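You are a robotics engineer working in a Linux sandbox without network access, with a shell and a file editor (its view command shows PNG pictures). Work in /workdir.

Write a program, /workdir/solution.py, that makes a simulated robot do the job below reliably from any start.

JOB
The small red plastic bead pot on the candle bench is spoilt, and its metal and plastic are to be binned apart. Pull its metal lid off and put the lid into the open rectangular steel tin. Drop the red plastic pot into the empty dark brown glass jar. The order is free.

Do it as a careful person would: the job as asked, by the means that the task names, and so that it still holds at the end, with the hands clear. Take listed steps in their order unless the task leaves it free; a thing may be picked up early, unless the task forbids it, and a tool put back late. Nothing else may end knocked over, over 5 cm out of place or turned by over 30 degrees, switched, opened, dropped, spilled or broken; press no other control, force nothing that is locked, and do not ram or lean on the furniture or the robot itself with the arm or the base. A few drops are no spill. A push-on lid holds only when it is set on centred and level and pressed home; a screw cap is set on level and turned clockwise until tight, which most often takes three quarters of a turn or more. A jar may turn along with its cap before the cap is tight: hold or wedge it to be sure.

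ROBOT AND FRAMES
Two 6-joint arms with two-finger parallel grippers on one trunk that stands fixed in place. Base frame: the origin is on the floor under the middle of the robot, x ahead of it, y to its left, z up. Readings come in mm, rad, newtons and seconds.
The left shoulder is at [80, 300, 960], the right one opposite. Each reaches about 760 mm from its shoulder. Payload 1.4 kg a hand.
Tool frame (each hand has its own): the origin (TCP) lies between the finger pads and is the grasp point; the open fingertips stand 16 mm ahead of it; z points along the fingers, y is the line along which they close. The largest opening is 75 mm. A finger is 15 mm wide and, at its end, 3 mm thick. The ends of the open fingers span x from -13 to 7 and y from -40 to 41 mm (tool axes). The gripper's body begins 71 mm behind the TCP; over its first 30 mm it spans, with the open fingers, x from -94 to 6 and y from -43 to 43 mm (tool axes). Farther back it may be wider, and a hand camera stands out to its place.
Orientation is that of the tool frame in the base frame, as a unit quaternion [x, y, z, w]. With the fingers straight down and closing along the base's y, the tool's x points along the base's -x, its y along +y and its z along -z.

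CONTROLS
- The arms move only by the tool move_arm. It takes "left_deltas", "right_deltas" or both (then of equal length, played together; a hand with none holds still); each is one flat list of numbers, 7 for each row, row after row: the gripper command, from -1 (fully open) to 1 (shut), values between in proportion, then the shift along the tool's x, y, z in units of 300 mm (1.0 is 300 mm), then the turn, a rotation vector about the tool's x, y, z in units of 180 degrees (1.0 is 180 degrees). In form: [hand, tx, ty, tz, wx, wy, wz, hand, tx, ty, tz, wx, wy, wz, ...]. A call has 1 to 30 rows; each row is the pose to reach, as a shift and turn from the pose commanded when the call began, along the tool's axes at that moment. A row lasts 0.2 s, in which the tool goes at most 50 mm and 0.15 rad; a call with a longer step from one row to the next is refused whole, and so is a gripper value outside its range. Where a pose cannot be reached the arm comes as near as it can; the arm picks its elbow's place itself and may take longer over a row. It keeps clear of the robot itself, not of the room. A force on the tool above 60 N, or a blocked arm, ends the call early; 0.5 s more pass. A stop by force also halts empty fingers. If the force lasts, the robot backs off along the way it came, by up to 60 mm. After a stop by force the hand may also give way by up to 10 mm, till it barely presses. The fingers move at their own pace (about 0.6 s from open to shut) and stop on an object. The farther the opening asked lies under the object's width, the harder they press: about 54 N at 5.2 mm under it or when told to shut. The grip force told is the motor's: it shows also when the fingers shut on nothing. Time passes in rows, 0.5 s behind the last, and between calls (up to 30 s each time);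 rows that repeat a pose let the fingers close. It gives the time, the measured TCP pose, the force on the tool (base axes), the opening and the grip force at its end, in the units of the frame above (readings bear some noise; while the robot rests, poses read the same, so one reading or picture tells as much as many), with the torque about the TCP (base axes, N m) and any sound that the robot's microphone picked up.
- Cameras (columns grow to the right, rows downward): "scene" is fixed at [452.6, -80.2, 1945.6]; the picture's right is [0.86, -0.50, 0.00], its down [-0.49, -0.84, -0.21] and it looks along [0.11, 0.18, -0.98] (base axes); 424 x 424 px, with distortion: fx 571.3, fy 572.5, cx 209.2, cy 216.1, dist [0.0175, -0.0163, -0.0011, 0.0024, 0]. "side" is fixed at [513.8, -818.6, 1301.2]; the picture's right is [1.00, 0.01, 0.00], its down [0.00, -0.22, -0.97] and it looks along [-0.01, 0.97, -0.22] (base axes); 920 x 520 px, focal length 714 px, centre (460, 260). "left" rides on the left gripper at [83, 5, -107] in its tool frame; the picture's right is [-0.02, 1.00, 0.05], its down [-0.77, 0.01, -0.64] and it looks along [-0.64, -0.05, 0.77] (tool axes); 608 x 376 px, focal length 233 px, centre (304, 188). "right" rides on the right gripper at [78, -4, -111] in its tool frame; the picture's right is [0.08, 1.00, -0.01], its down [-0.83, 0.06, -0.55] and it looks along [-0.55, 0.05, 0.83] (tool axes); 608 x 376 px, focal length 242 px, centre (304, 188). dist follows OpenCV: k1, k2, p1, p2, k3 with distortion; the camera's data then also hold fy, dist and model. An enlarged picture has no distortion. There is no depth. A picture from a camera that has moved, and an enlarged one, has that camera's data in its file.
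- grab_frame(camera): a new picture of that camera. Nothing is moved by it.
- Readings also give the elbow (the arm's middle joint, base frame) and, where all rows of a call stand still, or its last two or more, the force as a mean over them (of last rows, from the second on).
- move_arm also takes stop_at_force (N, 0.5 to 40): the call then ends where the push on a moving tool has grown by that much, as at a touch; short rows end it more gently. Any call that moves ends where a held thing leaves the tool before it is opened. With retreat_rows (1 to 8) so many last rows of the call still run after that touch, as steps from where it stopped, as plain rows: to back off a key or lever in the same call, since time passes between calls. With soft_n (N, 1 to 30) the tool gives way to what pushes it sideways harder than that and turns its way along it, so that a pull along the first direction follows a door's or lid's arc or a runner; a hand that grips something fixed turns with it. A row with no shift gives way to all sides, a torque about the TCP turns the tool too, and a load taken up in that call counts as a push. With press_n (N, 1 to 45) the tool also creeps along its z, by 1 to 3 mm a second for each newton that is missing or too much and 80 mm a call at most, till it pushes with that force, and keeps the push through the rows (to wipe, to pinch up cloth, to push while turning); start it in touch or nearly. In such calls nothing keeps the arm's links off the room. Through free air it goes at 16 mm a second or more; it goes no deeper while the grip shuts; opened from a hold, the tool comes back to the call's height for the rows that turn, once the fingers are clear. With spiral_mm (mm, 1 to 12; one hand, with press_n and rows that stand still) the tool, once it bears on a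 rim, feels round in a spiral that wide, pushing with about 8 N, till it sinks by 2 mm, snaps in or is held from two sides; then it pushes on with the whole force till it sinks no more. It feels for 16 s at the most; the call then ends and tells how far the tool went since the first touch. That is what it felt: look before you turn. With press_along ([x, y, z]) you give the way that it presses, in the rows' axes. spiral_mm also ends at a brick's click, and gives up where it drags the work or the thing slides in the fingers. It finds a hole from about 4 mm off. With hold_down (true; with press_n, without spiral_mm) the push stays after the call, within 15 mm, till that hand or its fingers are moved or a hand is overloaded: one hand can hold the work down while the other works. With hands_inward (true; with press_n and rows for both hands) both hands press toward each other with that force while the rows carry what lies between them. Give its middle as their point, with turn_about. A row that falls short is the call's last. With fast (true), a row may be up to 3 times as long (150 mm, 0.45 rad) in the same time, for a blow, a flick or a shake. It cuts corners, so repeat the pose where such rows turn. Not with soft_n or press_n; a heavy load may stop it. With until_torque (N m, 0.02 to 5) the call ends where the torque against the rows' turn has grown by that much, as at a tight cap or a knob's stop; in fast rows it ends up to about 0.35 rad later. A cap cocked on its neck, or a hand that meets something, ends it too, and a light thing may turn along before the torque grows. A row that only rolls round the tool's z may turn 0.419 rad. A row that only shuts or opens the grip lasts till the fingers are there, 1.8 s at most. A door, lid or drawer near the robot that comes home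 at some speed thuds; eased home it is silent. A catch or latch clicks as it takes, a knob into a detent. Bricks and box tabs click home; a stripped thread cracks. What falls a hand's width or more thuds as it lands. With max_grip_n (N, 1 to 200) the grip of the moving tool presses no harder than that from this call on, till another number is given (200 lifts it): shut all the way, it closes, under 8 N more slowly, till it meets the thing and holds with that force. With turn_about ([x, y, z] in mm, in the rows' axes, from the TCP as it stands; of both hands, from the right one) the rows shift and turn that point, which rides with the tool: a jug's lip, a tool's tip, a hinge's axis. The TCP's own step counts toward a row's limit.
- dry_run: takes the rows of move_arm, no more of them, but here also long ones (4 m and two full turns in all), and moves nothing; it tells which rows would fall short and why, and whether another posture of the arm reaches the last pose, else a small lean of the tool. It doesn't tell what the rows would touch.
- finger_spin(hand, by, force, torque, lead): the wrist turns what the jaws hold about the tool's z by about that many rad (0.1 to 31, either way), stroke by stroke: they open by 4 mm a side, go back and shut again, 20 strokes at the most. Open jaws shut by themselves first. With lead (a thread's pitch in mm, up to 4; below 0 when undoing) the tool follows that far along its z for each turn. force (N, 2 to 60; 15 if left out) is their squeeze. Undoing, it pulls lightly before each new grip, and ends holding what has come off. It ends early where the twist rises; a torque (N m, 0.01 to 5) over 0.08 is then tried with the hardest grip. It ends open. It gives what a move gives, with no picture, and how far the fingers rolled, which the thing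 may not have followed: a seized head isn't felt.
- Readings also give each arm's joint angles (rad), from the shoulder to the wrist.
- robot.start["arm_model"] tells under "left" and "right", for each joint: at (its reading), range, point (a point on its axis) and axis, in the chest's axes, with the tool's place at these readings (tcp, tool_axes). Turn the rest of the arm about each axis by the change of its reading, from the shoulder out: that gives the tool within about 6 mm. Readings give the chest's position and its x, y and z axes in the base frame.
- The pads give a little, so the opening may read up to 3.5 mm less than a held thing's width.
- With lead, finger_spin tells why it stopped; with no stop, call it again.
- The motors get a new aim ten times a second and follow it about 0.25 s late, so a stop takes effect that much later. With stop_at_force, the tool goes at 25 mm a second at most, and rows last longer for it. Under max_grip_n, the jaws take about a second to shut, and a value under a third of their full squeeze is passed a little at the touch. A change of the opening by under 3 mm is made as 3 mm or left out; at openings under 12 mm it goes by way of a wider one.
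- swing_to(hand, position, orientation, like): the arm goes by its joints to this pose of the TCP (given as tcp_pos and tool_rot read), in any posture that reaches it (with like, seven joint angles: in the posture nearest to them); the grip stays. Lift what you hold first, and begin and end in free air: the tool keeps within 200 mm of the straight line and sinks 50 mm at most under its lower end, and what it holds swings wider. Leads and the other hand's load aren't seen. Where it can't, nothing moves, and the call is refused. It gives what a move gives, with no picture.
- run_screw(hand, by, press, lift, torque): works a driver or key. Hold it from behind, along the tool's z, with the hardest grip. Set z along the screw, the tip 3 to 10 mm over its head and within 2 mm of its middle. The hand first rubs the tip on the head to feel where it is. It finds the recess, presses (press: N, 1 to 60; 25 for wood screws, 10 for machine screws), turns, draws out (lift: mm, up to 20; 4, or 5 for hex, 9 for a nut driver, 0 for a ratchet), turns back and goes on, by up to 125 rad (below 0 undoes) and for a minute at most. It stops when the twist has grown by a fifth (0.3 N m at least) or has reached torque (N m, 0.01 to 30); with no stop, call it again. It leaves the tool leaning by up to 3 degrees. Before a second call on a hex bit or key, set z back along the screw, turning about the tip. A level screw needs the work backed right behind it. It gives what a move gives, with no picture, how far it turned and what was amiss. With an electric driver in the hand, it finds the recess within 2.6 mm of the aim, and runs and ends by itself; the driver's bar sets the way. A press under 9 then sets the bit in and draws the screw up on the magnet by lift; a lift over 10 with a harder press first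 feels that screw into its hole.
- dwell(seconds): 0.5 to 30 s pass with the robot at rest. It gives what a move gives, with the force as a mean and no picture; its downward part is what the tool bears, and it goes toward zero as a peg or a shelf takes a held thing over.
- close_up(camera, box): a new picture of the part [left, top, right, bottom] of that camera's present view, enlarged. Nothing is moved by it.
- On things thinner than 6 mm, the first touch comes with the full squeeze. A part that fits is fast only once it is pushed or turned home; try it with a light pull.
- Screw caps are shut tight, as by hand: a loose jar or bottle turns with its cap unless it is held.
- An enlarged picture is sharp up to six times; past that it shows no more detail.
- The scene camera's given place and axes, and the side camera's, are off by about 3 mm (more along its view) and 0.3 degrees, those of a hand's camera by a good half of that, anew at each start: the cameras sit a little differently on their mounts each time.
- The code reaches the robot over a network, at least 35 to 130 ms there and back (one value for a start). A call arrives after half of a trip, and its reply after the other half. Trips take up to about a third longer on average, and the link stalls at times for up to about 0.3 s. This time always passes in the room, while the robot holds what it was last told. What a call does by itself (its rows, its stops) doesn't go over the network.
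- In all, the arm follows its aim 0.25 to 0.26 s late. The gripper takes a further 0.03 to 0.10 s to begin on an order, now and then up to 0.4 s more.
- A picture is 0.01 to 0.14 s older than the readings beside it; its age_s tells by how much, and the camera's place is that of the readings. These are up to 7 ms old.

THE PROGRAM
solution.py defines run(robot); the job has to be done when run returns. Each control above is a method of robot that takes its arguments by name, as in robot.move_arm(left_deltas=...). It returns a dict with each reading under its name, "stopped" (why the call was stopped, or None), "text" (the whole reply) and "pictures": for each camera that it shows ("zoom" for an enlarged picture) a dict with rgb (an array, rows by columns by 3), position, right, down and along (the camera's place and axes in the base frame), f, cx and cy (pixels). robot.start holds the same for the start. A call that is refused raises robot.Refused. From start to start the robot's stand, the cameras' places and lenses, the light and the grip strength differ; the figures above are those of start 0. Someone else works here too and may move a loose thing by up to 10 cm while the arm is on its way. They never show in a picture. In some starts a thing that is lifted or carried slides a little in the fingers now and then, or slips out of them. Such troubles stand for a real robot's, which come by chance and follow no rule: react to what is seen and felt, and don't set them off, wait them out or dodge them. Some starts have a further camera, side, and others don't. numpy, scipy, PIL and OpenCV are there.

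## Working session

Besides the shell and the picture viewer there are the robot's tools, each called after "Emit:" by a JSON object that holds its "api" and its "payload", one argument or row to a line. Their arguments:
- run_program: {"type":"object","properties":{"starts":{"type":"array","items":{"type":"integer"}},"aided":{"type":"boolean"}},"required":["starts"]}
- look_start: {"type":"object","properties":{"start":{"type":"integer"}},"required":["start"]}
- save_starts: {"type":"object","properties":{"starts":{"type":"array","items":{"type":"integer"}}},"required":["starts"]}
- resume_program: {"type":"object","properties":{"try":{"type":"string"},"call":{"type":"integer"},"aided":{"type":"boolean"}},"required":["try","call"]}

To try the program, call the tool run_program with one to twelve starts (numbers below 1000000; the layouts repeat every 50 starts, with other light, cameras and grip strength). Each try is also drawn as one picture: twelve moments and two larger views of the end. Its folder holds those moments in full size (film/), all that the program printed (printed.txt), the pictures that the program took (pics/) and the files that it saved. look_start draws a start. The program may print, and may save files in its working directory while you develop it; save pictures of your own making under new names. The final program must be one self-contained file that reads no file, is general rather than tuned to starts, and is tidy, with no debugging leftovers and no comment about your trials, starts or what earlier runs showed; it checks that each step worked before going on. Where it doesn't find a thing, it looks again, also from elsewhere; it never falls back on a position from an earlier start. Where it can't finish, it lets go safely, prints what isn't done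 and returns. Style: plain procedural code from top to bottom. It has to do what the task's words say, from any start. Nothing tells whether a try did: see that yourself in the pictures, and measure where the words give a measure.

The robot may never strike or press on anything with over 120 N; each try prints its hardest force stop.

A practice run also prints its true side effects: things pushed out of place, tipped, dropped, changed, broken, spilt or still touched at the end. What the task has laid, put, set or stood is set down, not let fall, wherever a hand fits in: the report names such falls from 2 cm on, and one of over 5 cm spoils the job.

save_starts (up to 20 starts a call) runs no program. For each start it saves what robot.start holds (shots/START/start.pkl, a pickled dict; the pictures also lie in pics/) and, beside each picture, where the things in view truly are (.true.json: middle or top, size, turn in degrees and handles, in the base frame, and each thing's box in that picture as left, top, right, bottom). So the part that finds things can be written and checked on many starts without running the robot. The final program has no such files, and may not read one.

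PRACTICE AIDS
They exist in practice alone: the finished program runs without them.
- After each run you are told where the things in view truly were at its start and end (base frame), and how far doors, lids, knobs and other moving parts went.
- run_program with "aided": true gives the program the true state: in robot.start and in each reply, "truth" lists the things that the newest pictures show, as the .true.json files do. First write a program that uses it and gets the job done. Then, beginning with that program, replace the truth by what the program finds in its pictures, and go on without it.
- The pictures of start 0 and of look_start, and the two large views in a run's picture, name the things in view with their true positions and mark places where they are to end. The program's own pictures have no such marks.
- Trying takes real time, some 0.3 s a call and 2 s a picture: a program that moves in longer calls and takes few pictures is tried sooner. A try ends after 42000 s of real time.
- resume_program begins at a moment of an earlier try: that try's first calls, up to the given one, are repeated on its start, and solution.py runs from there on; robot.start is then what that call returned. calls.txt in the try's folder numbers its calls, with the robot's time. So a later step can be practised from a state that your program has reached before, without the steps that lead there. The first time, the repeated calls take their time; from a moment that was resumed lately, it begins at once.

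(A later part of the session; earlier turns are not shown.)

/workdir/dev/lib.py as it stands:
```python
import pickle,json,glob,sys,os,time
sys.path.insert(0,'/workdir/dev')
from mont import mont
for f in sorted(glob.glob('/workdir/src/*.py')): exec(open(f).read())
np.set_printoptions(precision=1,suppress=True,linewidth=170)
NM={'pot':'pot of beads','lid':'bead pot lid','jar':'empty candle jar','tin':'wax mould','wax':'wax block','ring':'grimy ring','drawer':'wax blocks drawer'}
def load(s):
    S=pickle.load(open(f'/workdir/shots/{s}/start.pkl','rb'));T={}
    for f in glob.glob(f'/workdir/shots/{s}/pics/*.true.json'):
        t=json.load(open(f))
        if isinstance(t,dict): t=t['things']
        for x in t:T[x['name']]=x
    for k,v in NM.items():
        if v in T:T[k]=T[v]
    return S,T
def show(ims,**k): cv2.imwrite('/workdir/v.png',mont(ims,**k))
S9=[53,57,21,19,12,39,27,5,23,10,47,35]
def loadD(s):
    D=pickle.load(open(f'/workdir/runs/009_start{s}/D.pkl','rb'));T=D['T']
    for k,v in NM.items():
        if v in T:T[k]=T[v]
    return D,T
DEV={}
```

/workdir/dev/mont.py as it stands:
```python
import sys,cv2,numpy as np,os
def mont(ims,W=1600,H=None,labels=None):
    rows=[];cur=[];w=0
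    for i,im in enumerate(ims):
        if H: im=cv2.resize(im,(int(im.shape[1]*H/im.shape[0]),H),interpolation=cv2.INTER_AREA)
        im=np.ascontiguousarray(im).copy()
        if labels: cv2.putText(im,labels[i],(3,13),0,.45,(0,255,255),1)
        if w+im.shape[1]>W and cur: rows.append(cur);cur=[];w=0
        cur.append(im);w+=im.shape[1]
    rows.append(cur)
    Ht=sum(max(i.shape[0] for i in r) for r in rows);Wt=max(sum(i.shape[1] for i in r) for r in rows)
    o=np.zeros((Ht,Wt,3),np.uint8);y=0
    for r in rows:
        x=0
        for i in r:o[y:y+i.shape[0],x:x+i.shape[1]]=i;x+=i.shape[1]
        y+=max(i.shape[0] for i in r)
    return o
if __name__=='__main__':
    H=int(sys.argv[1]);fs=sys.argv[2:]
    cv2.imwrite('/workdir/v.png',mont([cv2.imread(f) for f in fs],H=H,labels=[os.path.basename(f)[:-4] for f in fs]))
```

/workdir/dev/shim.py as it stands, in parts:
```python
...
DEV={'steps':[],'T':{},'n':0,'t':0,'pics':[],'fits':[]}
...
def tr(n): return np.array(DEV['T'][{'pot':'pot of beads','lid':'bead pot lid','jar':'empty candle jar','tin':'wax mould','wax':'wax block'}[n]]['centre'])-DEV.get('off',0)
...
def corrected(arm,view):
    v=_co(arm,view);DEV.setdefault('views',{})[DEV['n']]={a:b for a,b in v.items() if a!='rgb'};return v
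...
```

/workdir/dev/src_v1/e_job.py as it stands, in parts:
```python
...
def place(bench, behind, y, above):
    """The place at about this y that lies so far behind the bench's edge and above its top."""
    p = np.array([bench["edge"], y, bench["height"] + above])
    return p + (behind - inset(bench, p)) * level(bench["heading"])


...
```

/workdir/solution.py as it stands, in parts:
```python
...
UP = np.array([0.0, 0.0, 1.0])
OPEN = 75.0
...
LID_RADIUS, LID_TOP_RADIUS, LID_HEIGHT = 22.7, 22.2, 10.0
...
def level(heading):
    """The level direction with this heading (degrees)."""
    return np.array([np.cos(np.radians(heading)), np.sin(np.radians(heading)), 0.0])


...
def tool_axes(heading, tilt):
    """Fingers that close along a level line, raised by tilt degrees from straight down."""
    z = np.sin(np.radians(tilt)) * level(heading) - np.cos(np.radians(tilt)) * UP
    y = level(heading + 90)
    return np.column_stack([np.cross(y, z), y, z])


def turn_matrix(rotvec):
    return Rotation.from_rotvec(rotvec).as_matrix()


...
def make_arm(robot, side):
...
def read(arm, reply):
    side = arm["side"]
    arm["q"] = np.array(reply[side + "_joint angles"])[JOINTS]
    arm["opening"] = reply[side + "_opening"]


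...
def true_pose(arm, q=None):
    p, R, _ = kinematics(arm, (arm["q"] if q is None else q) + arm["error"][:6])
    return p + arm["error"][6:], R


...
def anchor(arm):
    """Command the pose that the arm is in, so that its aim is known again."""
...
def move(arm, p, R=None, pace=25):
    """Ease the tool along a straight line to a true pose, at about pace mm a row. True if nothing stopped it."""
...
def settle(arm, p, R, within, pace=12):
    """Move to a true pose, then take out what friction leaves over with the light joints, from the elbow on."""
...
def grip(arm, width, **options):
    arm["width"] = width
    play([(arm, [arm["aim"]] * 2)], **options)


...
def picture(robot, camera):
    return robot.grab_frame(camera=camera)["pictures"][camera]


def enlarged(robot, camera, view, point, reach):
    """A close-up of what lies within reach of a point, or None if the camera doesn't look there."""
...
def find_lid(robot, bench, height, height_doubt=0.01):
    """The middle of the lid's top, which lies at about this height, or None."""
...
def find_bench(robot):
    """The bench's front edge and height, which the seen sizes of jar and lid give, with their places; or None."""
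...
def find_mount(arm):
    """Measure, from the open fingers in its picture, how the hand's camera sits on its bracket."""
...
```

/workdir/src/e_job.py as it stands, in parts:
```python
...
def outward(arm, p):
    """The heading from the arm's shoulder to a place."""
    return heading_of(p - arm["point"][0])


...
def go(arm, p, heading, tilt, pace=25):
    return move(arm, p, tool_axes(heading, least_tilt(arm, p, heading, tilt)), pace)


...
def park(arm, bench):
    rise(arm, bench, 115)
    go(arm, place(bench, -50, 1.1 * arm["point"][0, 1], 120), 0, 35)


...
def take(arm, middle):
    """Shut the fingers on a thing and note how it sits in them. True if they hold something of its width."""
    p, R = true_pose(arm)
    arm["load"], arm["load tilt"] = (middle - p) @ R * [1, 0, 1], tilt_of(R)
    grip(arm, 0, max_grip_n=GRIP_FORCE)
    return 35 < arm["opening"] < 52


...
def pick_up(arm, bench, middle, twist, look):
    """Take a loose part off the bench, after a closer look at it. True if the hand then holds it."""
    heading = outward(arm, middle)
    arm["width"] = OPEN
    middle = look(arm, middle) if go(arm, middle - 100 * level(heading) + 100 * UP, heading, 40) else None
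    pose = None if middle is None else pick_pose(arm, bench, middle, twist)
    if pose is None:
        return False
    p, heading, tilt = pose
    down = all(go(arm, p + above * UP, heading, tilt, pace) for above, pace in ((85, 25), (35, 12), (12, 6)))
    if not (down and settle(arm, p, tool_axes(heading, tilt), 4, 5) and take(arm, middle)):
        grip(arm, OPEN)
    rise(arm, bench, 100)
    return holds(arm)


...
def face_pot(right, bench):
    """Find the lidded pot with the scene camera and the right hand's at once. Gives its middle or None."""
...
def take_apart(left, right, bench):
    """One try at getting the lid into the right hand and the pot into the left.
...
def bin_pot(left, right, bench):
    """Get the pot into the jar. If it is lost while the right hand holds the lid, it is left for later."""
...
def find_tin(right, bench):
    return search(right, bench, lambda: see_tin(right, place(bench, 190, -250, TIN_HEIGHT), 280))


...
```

View /workdir/v.png

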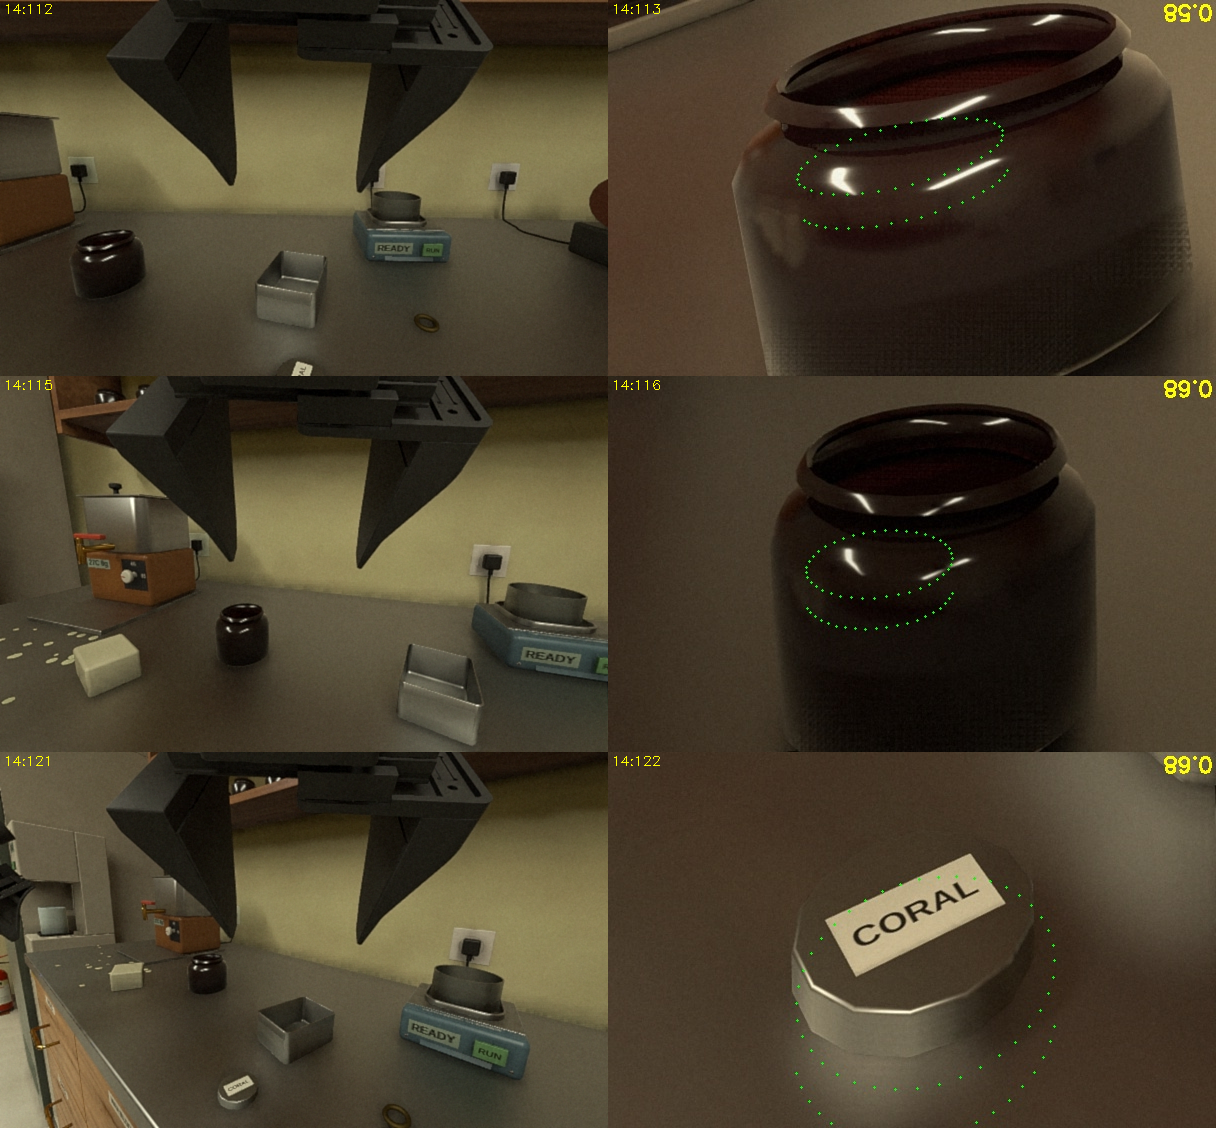

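```bash
cd /workdir && cp -r src dev/src_v2 && python - <<'E'
s=open('src/e_job.py').read()
s=s.replace("""    down = all(go(arm, p + above * UP, heading, tilt, pace) for above, pace in ((85, 25), (35, 12), (12, 6)))
    if not (down and settle(arm, p, tool_axes(heading, tilt), 4, 5) and take(arm, middle)):
""","""    down = all(go(arm, p + above * UP, heading, tilt, pace) for above, pace in ((85, 25), (40, 12), (18, 8), (0, 5)))
    if not (down and take(arm, middle)):
""")
open('src/e_job.py','w').write(s)
E
cat > dev/lidcollect.py <<'E'
def run(robot):
    left, right = make_arm(robot, "left"), make_arm(robot, "right")
    bench = find_bench(robot)
    for arm in (left, right):
        find_mount(arm)
        move(arm, true_pose(arm)[0] + [-10, 0, 105])
        anchor(arm)
    bench = bench or find_bench(robot)
    face_pot(right, bench)
    bench["tin"] = find_tin(right, bench)
    for _ in range(3):
        if take_apart(left, right, bench): break
    bin_pot(left,right,bench)
    rng=np.random.default_rng(int(bench['height']*1000))
    D=[]
    def strip(v): return None if v is None else dict(v)
    for k in range(3):
        p=place(bench,rng.uniform(70,100),bench['station'][1]-rng.uniform(0,170),rng.uniform(80,130))
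        go(right,p,rng.uniform(0,30),rng.uniform(35,55))
        if k==1:
            p,R=true_pose(right);move(right,place(bench,110,bench['station'][1],130),tool_axes(20,75));p,R=true_pose(right);move(right,p,R@turn_matrix([0,0,1.45]))
        lost=true_pose(right)[0]
        grip(right,OPEN)
        park(right,bench)
        d={'lost':lost,'bench':dict(bench)}
        d['scene']=picture(robot,'scene');picture(robot,'right')
        top=tr('lid')+5*UP
        d['top']=top;d['T']=dict(DEV['T']);d['off']=DEV['off']
        d['scene z']=enlarged(robot,'scene',d['scene'],top,50)
        d['found']=find_lid(robot,bench,bench['height']+LID_HEIGHT)
        print('LID',k,'lost',lost,'top',top,'found',d['found'],'h',bench['height'])
        if abs(top[2]-bench['height']-10)>12: break
        d['hand']=[]
        def look():
            v=corrected(right,picture(robot,'right'))
            z=enlarged(robot,'right',v,top,62)
            d['hand'].append((v,None if z is None else corrected(right,z)))
        go(right,place(bench,-70,-260,215),bench['heading'],40);look()
        h=outward(right,top)
        go(right,top-60*level(h)+130*UP,h,35);look()
        D.append(d)
        def lk(arm,g): look();return g
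        for _ in range(2):
            if pick_up(right,bench,np.r_[tr('lid')[:2],bench['height']+3],0,lk): break
        else: break
    _pk.dump(D,open('D.pkl','wb'))
E
cat src/*.py dev/lidcollect.py dev/shim.py > solution.py
```

```text
(no output)
```

Emit:
{"api": "run_program", "payload": {
  "starts": [0,3,5,12,21,23,35,47],
  "aided": true
}}

```text
start 0: the program ran to its end; ended at 149 s after 162 calls; force stops 0; side effects: bead jar/cap is still touched; picture: runs/017_start0/film.png
truly, at the start (base frame, mm): pot of beads middle [568.0, -41.0, 920.0], turned -8.0 degrees; empty candle jar middle [729.0, 160.0, 938.0], turned -5.0 degrees; wax block middle [540.0, 300.0, 922.0], turned -21.0 degrees; grimy ring middle [691.0, -292.0, 902.0], turned 35.0 degrees; bead pot lid middle [568.0, -41.0, 945.0], turned -8.0 degrees; wax mould middle [729.0, -140.0, 925.0], turned -12.0 degrees; wicks drawer middle [623.0, 549.0, 684.0], slid to 0.0 (shut 0.0, open 400.0); wax melter temperature dial middle [753.0, 497.0, 990.0], turned to 0.0 degrees (shut 0.0, open 180.0); wax melter tap middle [700.0, 523.0, 1083.0], turned to 0.0 degrees (shut 0.0, open 90.0); scent oils drawer middle [730.0, -519.0, 684.0], slid to 0.0 (shut 0.0, open 400.0); wax blocks drawer middle [677.0, 15.0, 684.0], slid to 0.0 (shut 0.0, open 400.0)
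truly, at the end (base frame, mm): pot of beads middle [733.0, 163.0, 928.0], turned -85.0 degrees; empty candle jar middle [734.0, 165.0, 938.0], turned -7.0 degrees; bead pot lid middle [595.0, -134.0, 988.0], turned 134.0 degrees; wax block middle [540.0, 300.0, 922.0], turned -21.0 degrees; wax mould middle [729.0, -140.0, 925.0], turned -12.0 degrees; grimy ring middle [691.0, -292.0, 902.0], turned 35.0 degrees; wax melter tap middle [700.0, 523.0, 1083.0], turned to 0.0 degrees (shut 0.0, open 90.0); wax blocks drawer middle [677.0, 15.0, 684.0], slid to 0.0 (shut 0.0, open 400.0); ultrasonic cleaner start key middle [847.0, -378.0, 932.0], slid to -0.0 (shut 0.0, open 2.0); wax melter temperature dial middle [753.0, 497.0, 990.0], turned to 0.0 degrees (shut 0.0, open 180.0); ultrasonic cleaner middle [924.0, -331.0, 936.0], turned -84.0 degrees; cleaning pot middle [936.0, -329.0, 989.0], turned 6.0 degrees
truly, parts that move: wicks drawer slides from 0 (shut) to 400 (open) mm: 0 at the start, 0 to 0 on the way, 0 at the end; wax melter temperature dial turns from 0 (shut) to 180 (open) degrees: 0 at the start, 0 to 0 on the way, 0 at the end; wax melter tap turns from 0 (shut) to 90 (open) degrees: 0 at the start, 0 to 0 on the way, 0 at the end; scent oils drawer slides from 0 (shut) to 400 (open) mm: 0 at the start, 0 to 0 on the way, 0 at the end; wax blocks drawer slides from 0 (shut) to 400 (open) mm: 0 at the start, 0 to 0 on the way, 0 at the end; ultrasonic cleaner start key slides from 0 (shut) to 2 (open) mm: -0 at the start, -0 to -0 on the way, -0 at the end; wax melter lid turns from 0 (shut) to 100 (open) degrees: -0 at the start, -0 to -0 on the way, -0 at the end
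pick_up pick_up pick_up

start 3: the program ran to its end; ended at 113 s after 118 calls; force stops 0; side effects: none; picture: runs/017_start3/film.png
truly, at the start (base frame, mm): pot of beads middle [540.0, -160.0, 918.0], turned -7.0 degrees; empty candle jar middle [715.0, 6.0, 936.0], turned -16.0 degrees; bead pot lid middle [540.0, -160.0, 943.0], turned -7.0 degrees; wax block middle [574.0, 175.0, 920.0], turned -103.0 degrees; grimy ring middle [555.0, -456.0, 900.0], turned 44.0 degrees; wax mould middle [703.0, -282.0, 923.0], turned -1.0 degrees; wicks drawer middle [648.0, 417.0, 682.0], slid to 0.0 (shut 0.0, open 400.0); wax blocks drawer middle [655.0, -120.0, 682.0], slid to 0.0 (shut 0.0, open 400.0); wax melter tap middle [722.0, 385.0, 1081.0], turned to 0.0 degrees (shut 0.0, open 90.0); wax melter temperature dial middle [773.0, 354.0, 988.0], turned to 0.0 degrees (shut 0.0, open 180.0)
truly, at the end (base frame, mm): pot of beads middle [709.0, 7.0, 926.0], turned 5.0 degrees; empty candle jar middle [713.0, 6.0, 936.0], turned -16.0 degrees; grimy ring middle [555.0, -456.0, 900.0], turned 44.0 degrees; wax block middle [574.0, 175.0, 920.0], turned -103.0 degrees; wax mould middle [703.0, -282.0, 923.0], turned -1.0 degrees; wax melter tap middle [722.0, 385.0, 1081.0], turned to 0.0 degrees (shut 0.0, open 90.0); wax melter temperature dial middle [773.0, 354.0, 988.0], turned to 0.0 degrees (shut 0.0, open 180.0); wicks drawer middle [648.0, 417.0, 682.0], slid to 0.0 (shut 0.0, open 400.0); ultrasonic cleaner start key middle [791.0, -526.0, 930.0], slid to -0.0 (shut 0.0, open 2.0); wax melter middle [812.0, 414.0, 1033.0], turned -89.0 degrees
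truly, parts that move: wicks drawer slides from 0 (shut) to 400 (open) mm: 0 at the start, 0 to 0 on the way, 0 at the end; wax blocks drawer slides from 0 (shut) to 400 (open) mm: 0 at the start, 0 to 0 on the way, 0 at the end; wax melter tap turns from 0 (shut) to 90 (open) degrees: 0 at the start, 0 to 0 on the way, 0 at the end; wax melter temperature dial turns from 0 (shut) to 180 (open) degrees: 0 at the start, 0 to 0 on the way, 0 at the end; ultrasonic cleaner start key slides from 0 (shut) to 2 (open) mm: -0 at the start, -0 to -0 on the way, -0 at the end
pick_up

start 5: the program ran to its end; ended at 148 s after 157 calls; force stops 0; side effects: bead jar/cap is still touched; picture: runs/017_start5/film.png
truly, at the start (base frame, mm): pot of beads middle [554.0, -178.0, 918.0], turned -10.0 degrees; empty candle jar middle [741.0, -8.0, 937.0], turned -9.0 degrees; bead pot lid middle [554.0, -178.0, 944.0], turned -10.0 degrees; grimy ring middle [564.0, -481.0, 901.0], turned 47.0 degrees; wax mould middle [692.0, -280.0, 923.0], turned -9.0 degrees; wax block middle [631.0, 52.0, 921.0], turned -85.0 degrees; wicks drawer middle [686.0, 403.0, 683.0], slid to 0.0 (shut 0.0, open 400.0); wax blocks drawer middle [672.0, -134.0, 683.0], slid to 0.0 (shut 0.0, open 400.0); wax melter tap middle [759.0, 368.0, 1082.0], turned to 0.0 degrees (shut 0.0, open 90.0)
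truly, at the end (base frame, mm): pot of beads middle [732.0, -15.0, 924.0], turned 15.0 degrees; empty candle jar middle [734.0, -1.0, 937.0], turned -8.0 degrees; bead pot lid middle [585.0, -189.0, 990.0], turned -83.0 degrees; wax mould middle [692.0, -280.0, 923.0], turned -9.0 degrees; wax block middle [631.0, 52.0, 921.0], turned -85.0 degrees; wax melter tap middle [759.0, 368.0, 1082.0], turned to 0.0 degrees (shut 0.0, open 90.0); grimy ring middle [564.0, -481.0, 901.0], turned 47.0 degrees; wax blocks drawer middle [672.0, -134.0, 683.0], slid to 0.0 (shut 0.0, open 400.0); wax melter temperature dial middle [808.0, 335.0, 988.0], turned to 0.0 degrees (shut 0.0, open 180.0); wicks drawer middle [686.0, 403.0, 683.0], slid to 0.0 (shut 0.0, open 400.0); ultrasonic cleaner start key middle [791.0, -545.0, 930.0], slid to -0.0 (shut 0.0, open 2.0); wax melter middle [850.0, 394.0, 1033.0], turned -92.0 degrees; ultrasonic cleaner middle [873.0, -507.0, 934.0], turned -92.0 degrees; cleaning pot middle [886.0, -508.0, 987.0], turned -2.0 degrees
truly, parts that move: wicks drawer slides from 0 (shut) to 400 (open) mm: 0 at the start, 0 to 0 on the way, 0 at the end; wax blocks drawer slides from 0 (shut) to 400 (open) mm: 0 at the start, 0 to 0 on the way, 0 at the end; wax melter tap turns from 0 (shut) to 90 (open) degrees: 0 at the start, 0 to 0 on the way, 0 at the end; ultrasonic cleaner start key slides from 0 (shut) to 2 (open) mm: -0 at the start, -0 to -0 on the way, -0 at the end; wax melter temperature dial turns from 0 (shut) to 180 (open) degrees: 0 at the start, 0 to 0 on the way, 0 at the end; wax melter lid turns from 0 (shut) to 100 (open) degrees: -0 at the start, -0 to -0 on the way, -0 at the end; scent oils drawer slides from 0 (shut) to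 400 (open) mm: 0 at the start, 0 to 0 on the way, 0 at the end
pick_up pick_up pick_up

start 12: the program ran to its end; ended at 108 s after 118 calls; force stops 0; side effects: none; picture: runs/017_start12/film.png
truly, at the start (base frame, mm): pot of beads middle [503.0, -225.0, 910.0], turned -8.0 degrees; empty candle jar middle [703.0, -53.0, 929.0], turned -19.0 degrees; bead pot lid middle [503.0, -225.0, 936.0], turned -8.0 degrees; wax block middle [545.0, 47.0, 912.0], turned -56.0 degrees; wax mould middle [640.0, -328.0, 915.0], turned -23.0 degrees; grimy ring middle [611.0, -478.0, 893.0], turned -8.0 degrees; wicks drawer middle [677.0, 348.0, 675.0], slid to 0.0 (shut 0.0, open 400.0); wax melter tap middle [747.0, 309.0, 1074.0], turned to 0.0 degrees (shut 0.0, open 90.0); wax blocks drawer middle [628.0, -186.0, 675.0], slid to 0.0 (shut 0.0, open 400.0); wax melter temperature dial middle [794.0, 273.0, 980.0], turned to 0.0 degrees (shut 0.0, open 180.0)
truly, at the end (base frame, mm): pot of beads middle [705.0, -51.0, 916.0], turned -21.0 degrees; empty candle jar middle [701.0, -52.0, 929.0], turned -18.0 degrees; wax mould middle [640.0, -328.0, 915.0], turned -23.0 degrees; wax melter tap middle [747.0, 309.0, 1074.0], turned to 0.0 degrees (shut 0.0, open 90.0); grimy ring middle [611.0, -478.0, 893.0], turned -8.0 degrees; wax block middle [545.0, 47.0, 912.0], turned -56.0 degrees; bead pot lid middle [748.0, 206.0, 913.0], turned -111.0 degrees; wax melter temperature dial middle [794.0, 273.0, 980.0], turned to 0.0 degrees (shut 0.0, open 180.0); wax melter middle [839.0, 329.0, 1025.0], turned -95.0 degrees; wax blocks drawer middle [628.0, -186.0, 675.0], slid to 0.0 (shut 0.0, open 400.0); ultrasonic cleaner start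 key middle [721.0, -604.0, 922.0], slid to -0.0 (shut 0.0, open 2.0)
truly, parts that move: wicks drawer slides from 0 (shut) to 400 (open) mm: 0 at the start, 0 to 0 on the way, 0 at the end; wax melter tap turns from 0 (shut) to 90 (open) degrees: 0 at the start, 0 to 0 on the way, 0 at the end; wax blocks drawer slides from 0 (shut) to 400 (open) mm: 0 at the start, 0 to 0 on the way, 0 at the end; wax melter temperature dial turns from 0 (shut) to 180 (open) degrees: 0 at the start, 0 to 0 on the way, 0 at the end; ultrasonic cleaner start key slides from 0 (shut) to 2 (open) mm: -0 at the start, -0 to -0 on the way, -0 at the end; wax melter lid turns from 0 (shut) to 100 (open) degrees: -0 at the start, -0 to -0 on the way, -0 at the end
pick_up

start 21: the program ran to its end; ended at 121 s after 125 calls; force stops 0; side effects: none; picture: runs/017_start21/film.png
truly, at the start (base frame, mm): pot of beads middle [512.0, -177.0, 922.0], turned 12.0 degrees; empty candle jar middle [702.0, -20.0, 940.0], turned -20.0 degrees; bead pot lid middle [512.0, -177.0, 947.0], turned 12.0 degrees; wax mould middle [631.0, -306.0, 927.0], turned 1.0 degrees; wax block middle [634.0, 64.0, 925.0], turned -58.0 degrees; wicks drawer middle [674.0, 377.0, 686.0], slid to 0.0 (shut 0.0, open 400.0); wax melter tap middle [745.0, 339.0, 1085.0], turned to 0.0 degrees (shut 0.0, open 90.0); wax melter temperature dial middle [792.0, 303.0, 992.0], turned to 0.0 degrees (shut 0.0, open 180.0); wax blocks drawer middle [633.0, -158.0, 686.0], slid to 0.0 (shut 0.0, open 400.0)
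truly, at the end (base frame, mm): pot of beads middle [695.0, -26.0, 930.0], turned 33.0 degrees; empty candle jar middle [701.0, -19.0, 940.0], turned -19.0 degrees; wax mould middle [631.0, -306.0, 927.0], turned 1.0 degrees; grimy ring middle [621.0, -479.0, 904.0], turned 46.0 degrees; wax melter tap middle [745.0, 339.0, 1085.0], turned to 0.0 degrees (shut 0.0, open 90.0); bead pot lid middle [593.0, 48.0, 925.0], turned 97.0 degrees; wax block middle [634.0, 64.0, 925.0], turned -58.0 degrees; wax melter temperature dial middle [792.0, 303.0, 992.0], turned to 0.0 degrees (shut 0.0, open 180.0); wicks drawer middle [674.0, 377.0, 686.0], slid to 0.0 (shut 0.0, open 400.0); ultrasonic cleaner start key middle [733.0, -575.0, 934.0], slid to -0.0 (shut 0.0, open 2.0); wax melter middle [837.0, 360.0, 1037.0], turned -94.0 degrees; wax blocks drawer middle [633.0, -158.0, 686.0], slid to 0.0 (shut 0.0, open 400.0)
truly, parts that move: wicks drawer slides from 0 (shut) to 400 (open) mm: 0 at the start, 0 to 0 on the way, 0 at the end; wax melter tap turns from 0 (shut) to 90 (open) degrees: 0 at the start, 0 to 0 on the way, 0 at the end; wax melter temperature dial turns from 0 (shut) to 180 (open) degrees: 0 at the start, 0 to 0 on the way, 0 at the end; wax blocks drawer slides from 0 (shut) to 400 (open) mm: 0 at the start, 0 to 0 on the way, 0 at the end; ultrasonic cleaner start key slides from 0 (shut) to 2 (open) mm: -0 at the start, -0 to -0 on the way, -0 at the end; wax melter lid turns from 0 (shut) to 100 (open) degrees: -0 at the start, -0 to -0 on the way, -0 at the end
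pick_up

start 23: the program ran to its end; ended at 116 s after 130 calls; force stops 0; side effects: none; picture: runs/017_start23/film.png
truly, at the start (base frame, mm): pot of beads middle [573.0, -74.0, 929.0], turned 1.0 degrees; empty candle jar middle [730.0, 101.0, 948.0], turned -5.0 degrees; wax block middle [581.0, 260.0, 930.0], turned -129.0 degrees; bead pot lid middle [573.0, -74.0, 954.0], turned 1.0 degrees; grimy ring middle [713.0, -334.0, 912.0], turned 62.0 degrees; wax mould middle [727.0, -183.0, 934.0], turned 0.0 degrees; wicks drawer middle [661.0, 502.0, 694.0], slid to 0.0 (shut 0.0, open 400.0); wax melter temperature dial middle [788.0, 443.0, 999.0], turned to 0.0 degrees (shut 0.0, open 180.0); wax melter tap middle [737.0, 472.0, 1093.0], turned to 0.0 degrees (shut 0.0, open 90.0); wax blocks drawer middle [686.0, -34.0, 694.0], slid to 0.0 (shut 0.0, open 400.0)
truly, at the end (base frame, mm): pot of beads middle [732.0, 102.0, 937.0], turned 86.0 degrees; empty candle jar middle [727.0, 101.0, 948.0], turned -5.0 degrees; bead pot lid middle [637.0, 95.0, 914.0], turned 57.0 degrees; wax block middle [581.0, 260.0, 930.0], turned -129.0 degrees; wax mould middle [727.0, -183.0, 934.0], turned 0.0 degrees; wax melter tap middle [737.0, 472.0, 1093.0], turned to 0.0 degrees (shut 0.0, open 90.0); wax blocks drawer middle [686.0, -34.0, 694.0], slid to 0.0 (shut 0.0, open 400.0); wax melter temperature dial middle [788.0, 443.0, 999.0], turned to 0.0 degrees (shut 0.0, open 180.0); grimy ring middle [713.0, -334.0, 912.0], turned 62.0 degrees; wicks drawer middle [661.0, 502.0, 694.0], slid to 0.0 (shut 0.0, open 400.0)
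truly, parts that move: wicks drawer slides from 0 (shut) to 400 (open) mm: 0 at the start, 0 to 0 on the way, 0 at the end; wax melter temperature dial turns from 0 (shut) to 180 (open) degrees: 0 at the start, 0 to 0 on the way, 0 at the end; wax melter tap turns from 0 (shut) to 90 (open) degrees: 0 at the start, 0 to 0 on the way, 0 at the end; wax blocks drawer slides from 0 (shut) to 400 (open) mm: 0 at the start, 0 to 0 on the way, 0 at the end; ultrasonic cleaner start key slides from 0 (shut) to 2 (open) mm: -0 at the start, -0 to -0 on the way, -0 at the end
pick_up pick_up! pick_up!

start 35: the program ran to its end; ended at 122 s after 134 calls; force stops 0; side effects: none; picture: runs/017_start35/film.png
truly, at the start (base frame, mm): pot of beads middle [561.0, -74.0, 916.0], turned -14.0 degrees; empty candle jar middle [740.0, 115.0, 935.0], turned -3.0 degrees; grimy ring middle [649.0, -290.0, 899.0], turned -26.0 degrees; wax block middle [630.0, 182.0, 917.0], turned -35.0 degrees; bead pot lid middle [561.0, -74.0, 941.0], turned -14.0 degrees; wax mould middle [722.0, -209.0, 921.0], turned -8.0 degrees; wicks drawer middle [649.0, 504.0, 681.0], slid to 0.0 (shut 0.0, open 400.0); wax melter tap middle [725.0, 476.0, 1080.0], turned to 0.0 degrees (shut 0.0, open 90.0); wax melter temperature dial middle [777.0, 448.0, 986.0], turned to 0.0 degrees (shut 0.0, open 180.0); wax blocks drawer middle [685.0, -31.0, 681.0], slid to 0.0 (shut 0.0, open 400.0)
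truly, at the end (base frame, mm): pot of beads middle [732.0, 112.0, 922.0], turned -8.0 degrees; empty candle jar middle [740.0, 115.0, 935.0], turned -3.0 degrees; bead pot lid middle [743.0, -37.0, 901.0], turned 111.0 degrees; wax mould middle [722.0, -209.0, 921.0], turned -8.0 degrees; grimy ring middle [649.0, -290.0, 899.0], turned -26.0 degrees; wax block middle [630.0, 182.0, 917.0], turned -35.0 degrees; wax melter tap middle [725.0, 476.0, 1080.0], turned to 0.0 degrees (shut 0.0, open 90.0); wax melter temperature dial middle [777.0, 448.0, 986.0], turned to 0.0 degrees (shut 0.0, open 180.0); ultrasonic cleaner start key middle [843.0, -430.0, 928.0], slid to -0.0 (shut 0.0, open 2.0); ultrasonic cleaner middle [921.0, -384.0, 932.0], turned -86.0 degrees; cleaning pot middle [933.0, -383.0, 985.0], turned 4.0 degrees; wicks drawer middle [649.0, 504.0, 681.0], slid to 0.0 (shut 0.0, open 400.0)
truly, parts that move: wicks drawer slides from 0 (shut) to 400 (open) mm: 0 at the start, 0 to 0 on the way, 0 at the end; wax melter tap turns from 0 (shut) to 90 (open) degrees: 0 at the start, 0 to 0 on the way, 0 at the end; wax melter temperature dial turns from 0 (shut) to 180 (open) degrees: 0 at the start, 0 to 0 on the way, 0 at the end; wax blocks drawer slides from 0 (shut) to 400 (open) mm: 0 at the start, 0 to 0 on the way, 0 at the end; ultrasonic cleaner start key slides from 0 (shut) to 2 (open) mm: -0 at the start, -0 to -0 on the way, -0 at the end; wax melter lid turns from 0 (shut) to 100 (open) degrees: -0 at the start, -0 to -0 on the way, -0 at the end
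pick_up pick_up! pick_up!

start 47: the program ran to its end; ended at 151 s after 159 calls; force stops 0; side effects: bead jar/cap is still touched; picture: runs/017_start47/film.png
truly, at the start (base frame, mm): pot of beads middle [554.0, -102.0, 929.0], turned 17.0 degrees; empty candle jar middle [731.0, 75.0, 948.0], turned 8.0 degrees; bead pot lid middle [554.0, -102.0, 955.0], turned 17.0 degrees; wax block middle [605.0, 132.0, 931.0], turned -46.0 degrees; wax mould middle [679.0, -256.0, 934.0], turned -9.0 degrees; grimy ring middle [675.0, -420.0, 912.0], turned 14.0 degrees; wicks drawer middle [665.0, 467.0, 694.0], slid to 0.0 (shut 0.0, open 400.0); wax blocks drawer middle [664.0, -69.0, 694.0], slid to 0.0 (shut 0.0, open 400.0); wax melter temperature dial middle [789.0, 402.0, 999.0], turned to 0.0 degrees (shut 0.0, open 180.0); wax melter tap middle [739.0, 434.0, 1093.0], turned to 0.0 degrees (shut 0.0, open 90.0); ultrasonic cleaner start key middle [794.0, -478.0, 941.0], slid to -0.0 (shut 0.0, open 2.0); scent oils drawer middle [663.0, -606.0, 694.0], slid to 0.0 (shut 0.0, open 400.0)
truly, at the end (base frame, mm): pot of beads middle [733.0, 66.0, 937.0], turned 117.0 degrees; empty candle jar middle [731.0, 74.0, 948.0], turned 8.0 degrees; bead pot lid middle [584.0, -245.0, 1000.0], turned 156.0 degrees; wax mould middle [679.0, -256.0, 934.0], turned -9.0 degrees; grimy ring middle [675.0, -420.0, 912.0], turned 14.0 degrees; wax block middle [605.0, 132.0, 931.0], turned -46.0 degrees; wax melter tap middle [739.0, 434.0, 1093.0], turned to 0.0 degrees (shut 0.0, open 90.0); ultrasonic cleaner start key middle [794.0, -478.0, 941.0], slid to -0.0 (shut 0.0, open 2.0); wax melter temperature dial middle [789.0, 402.0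, 999.0], turned to 0.0 degrees (shut 0.0, open 180.0); ultrasonic cleaner middle [875.0, -438.0, 945.0], turned -90.0 degrees; cleaning pot middle [887.0, -438.0, 998.0], turned 0.0 degrees; wax blocks drawer middle [664.0, -69.0, 694.0], slid to 0.0 (shut 0.0, open 400.0); wicks drawer middle [665.0, 467.0, 694.0], slid to 0.0 (shut 0.0, open 400.0)
truly, parts that move: wicks drawer slides from 0 (shut) to 400 (open) mm: 0 at the start, 0 to 0 on the way, 0 at the end; wax blocks drawer slides from 0 (shut) to 400 (open) mm: 0 at the start, 0 to 0 on the way, 0 at the end; wax melter temperature dial turns from 0 (shut) to 180 (open) degrees: 0 at the start, 0 to 0 on the way, 0 at the end; wax melter tap turns from 0 (shut) to 90 (open) degrees: 0 at the start, 0 to 0 on the way, 0 at the end; ultrasonic cleaner start key slides from 0 (shut) to 2 (open) mm: -0 at the start, -0 to -0 on the way, -0 at the end; scent oils drawer slides from 0 (shut) to 400 (open) mm: 0 at the start, 0 to 0 on the way, 0 at the end; wax melter lid turns from 0 (shut) to 100 (open) degrees: -0 at the start, -0 to -0 on the way, -0 at the end
pick_up pick_up pick_up
```

```bash
cd /workdir && grep -h -E "^LID|pot_in_jar" runs/017_start*/out.txt runs/016*/out.txt | cut -c1-130; cat > dev/t12.py <<'E'
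exec(open('dev/lib.py').read())
def lids():
    for r in sorted(glob.glob('runs/017_start*/D.pkl')):
        for k,d in enumerate(pickle.load(open(r,'rb'))): yield r.split('start')[1].split('/')[0]+'.%d'%k,d
if __name__=='__main__':
    ims=[];lab=[]
    for n,d in lids():
        if n[-1]=='2' : continue
        for z in [d['scene z']]+[h[1] for h in d['hand'][:3]]:
            if z is None: ims.append(np.zeros((100,100,3),np.uint8))
            else:
                im=z['rgb'][::-1,::-1,::-1];h,w=im.shape[:2];ims.append(im[h//2-140:h//2+140,w//2-140:w//2+140])
            lab.append(n)
    show(ims,H=160,W=1290,labels=lab)
E
python dev/t12.py
```

```text
81 t69 pot_in_jar . {} -> True 0.23
LID 0 lost [ 588.8  -60.4 1016.1] top [596.2 -64.1 906.6] found [597.  -63.9 906.6] h 896.6251117436079
LID 1 lost [ 617.7  -19.8 1028. ] top [548.2 -16.1 906.6] found [548.5 -15.6 906.6] h 896.6251117436079
LID 2 lost [ 594.7 -134.6  991.2] top [ 597.2 -130.1  906.6] found [ 596.9 -129.6  906.6] h 896.6251117436079
81 t70 pot_in_jar . {} -> True 0.25
LID 0 lost [ 533.2 -234.2 1023.4] top [ 544.3 -231.4  911.4] found [ 544.  -230.7  911.4] h 901.4381471224028
LID 1 lost [ 553.6 -233.2 1028.9] top [746.3 207.6 929.4] found [708.9 -61.6 911.4] h 901.4381471224028
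86 t82 pot_in_jar . {} -> True 0.18
LID 0 lost [ 527.3 -314.2  988.7] top [ 537.9 -312.   902.9] found [697.1 -23.2 902.9] h 892.9122234005217
LID 1 lost [ 557.  -190.9 1018.4] top [588.9  43.  920.9] found None h 892.9122234005217
77 t67 pot_in_jar . {} -> True 0.26
LID 0 lost [ 607.9 -130.2  988.2] top [ 616.3 -127.   912.5] found [ 617.4 -127.   912.5] h 902.4941272698593
LID 1 lost [ 630.1  -65.8 1036. ] top [646.3  97.  912.5] found [647.5  98.1 912.5] h 902.4941272698593
79 t72 pot_in_jar . {} -> True 0.17
LID 0 lost [ 561.2 -246.2  983.7] top [ 570.2 -240.7  911.4] found [ 570.4 -240.4  911.4] h 901.4208412473542
LID 1 lost [ 583.9 -164.6 1027.2] top [ 800.2 -137.7  929.4] found [715.5  -5.2 911.4] h 901.4208412473542
85 t73 pot_in_jar . {} -> True 0.15
LID 0 lost [ 617.3 -129.1 1022.4] top [ 627.5 -127.   907.7] found [733.7 109.2 907.7] h 897.6562145348549
LID 1 lost [ 619.5  -59.9 1025.5] top [744.5 -36.  907.7] found [733.6 109.3 907.7] h 897.6562145348549
78 t69 pot_in_jar . {} -> True 0.19
LID 0 lost [ 577.3 -266.9 1008. ] top [ 585.5 -261.   910.2] found [739.8  76.6 910.2] h 900.2154037214148
LID 1 lost [ 595.1 -108.8 1027. ] top [592.5 -47.  910.2] found [739.7  76.4 910.2] h 900.2154037214148
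LID 2 lost [ 578.8 -251.5  990.8] top [ 584.5 -246.   910.2] found [740.   76.5 910.2] h 900.2154037214148
77 t69 pot_in_jar . {} -> True 0.13
LID 0 lost [ 581.2 -315.5 1022.2] top [ 584.1 -317.3  913.2] found [ 583.9 -315.8  913.2] h 903.2220641056344
LID 1 lost [ 606.6 -177.3 1028.4] top [548.1 -74.3 913.2] found [547.7 -73.8 913.2] h 903.2220641056344
LID 2 lost [ 581.  -184.2 1009.6] top [ 586.1 -182.3  913.2] found [ 585.9 -181.8  913.2] h 903.2220641056344
84 t76 pot_in_jar . {} -> True 0.25
70 t67 pot_in_jar . {} -> False 0.00
110 t109 pot_in_jar . {} -> True 0.23
96 t80 pot_in_jar . {} -> True 0.19
87 t78 pot_in_jar . {} -> True 0.26
```

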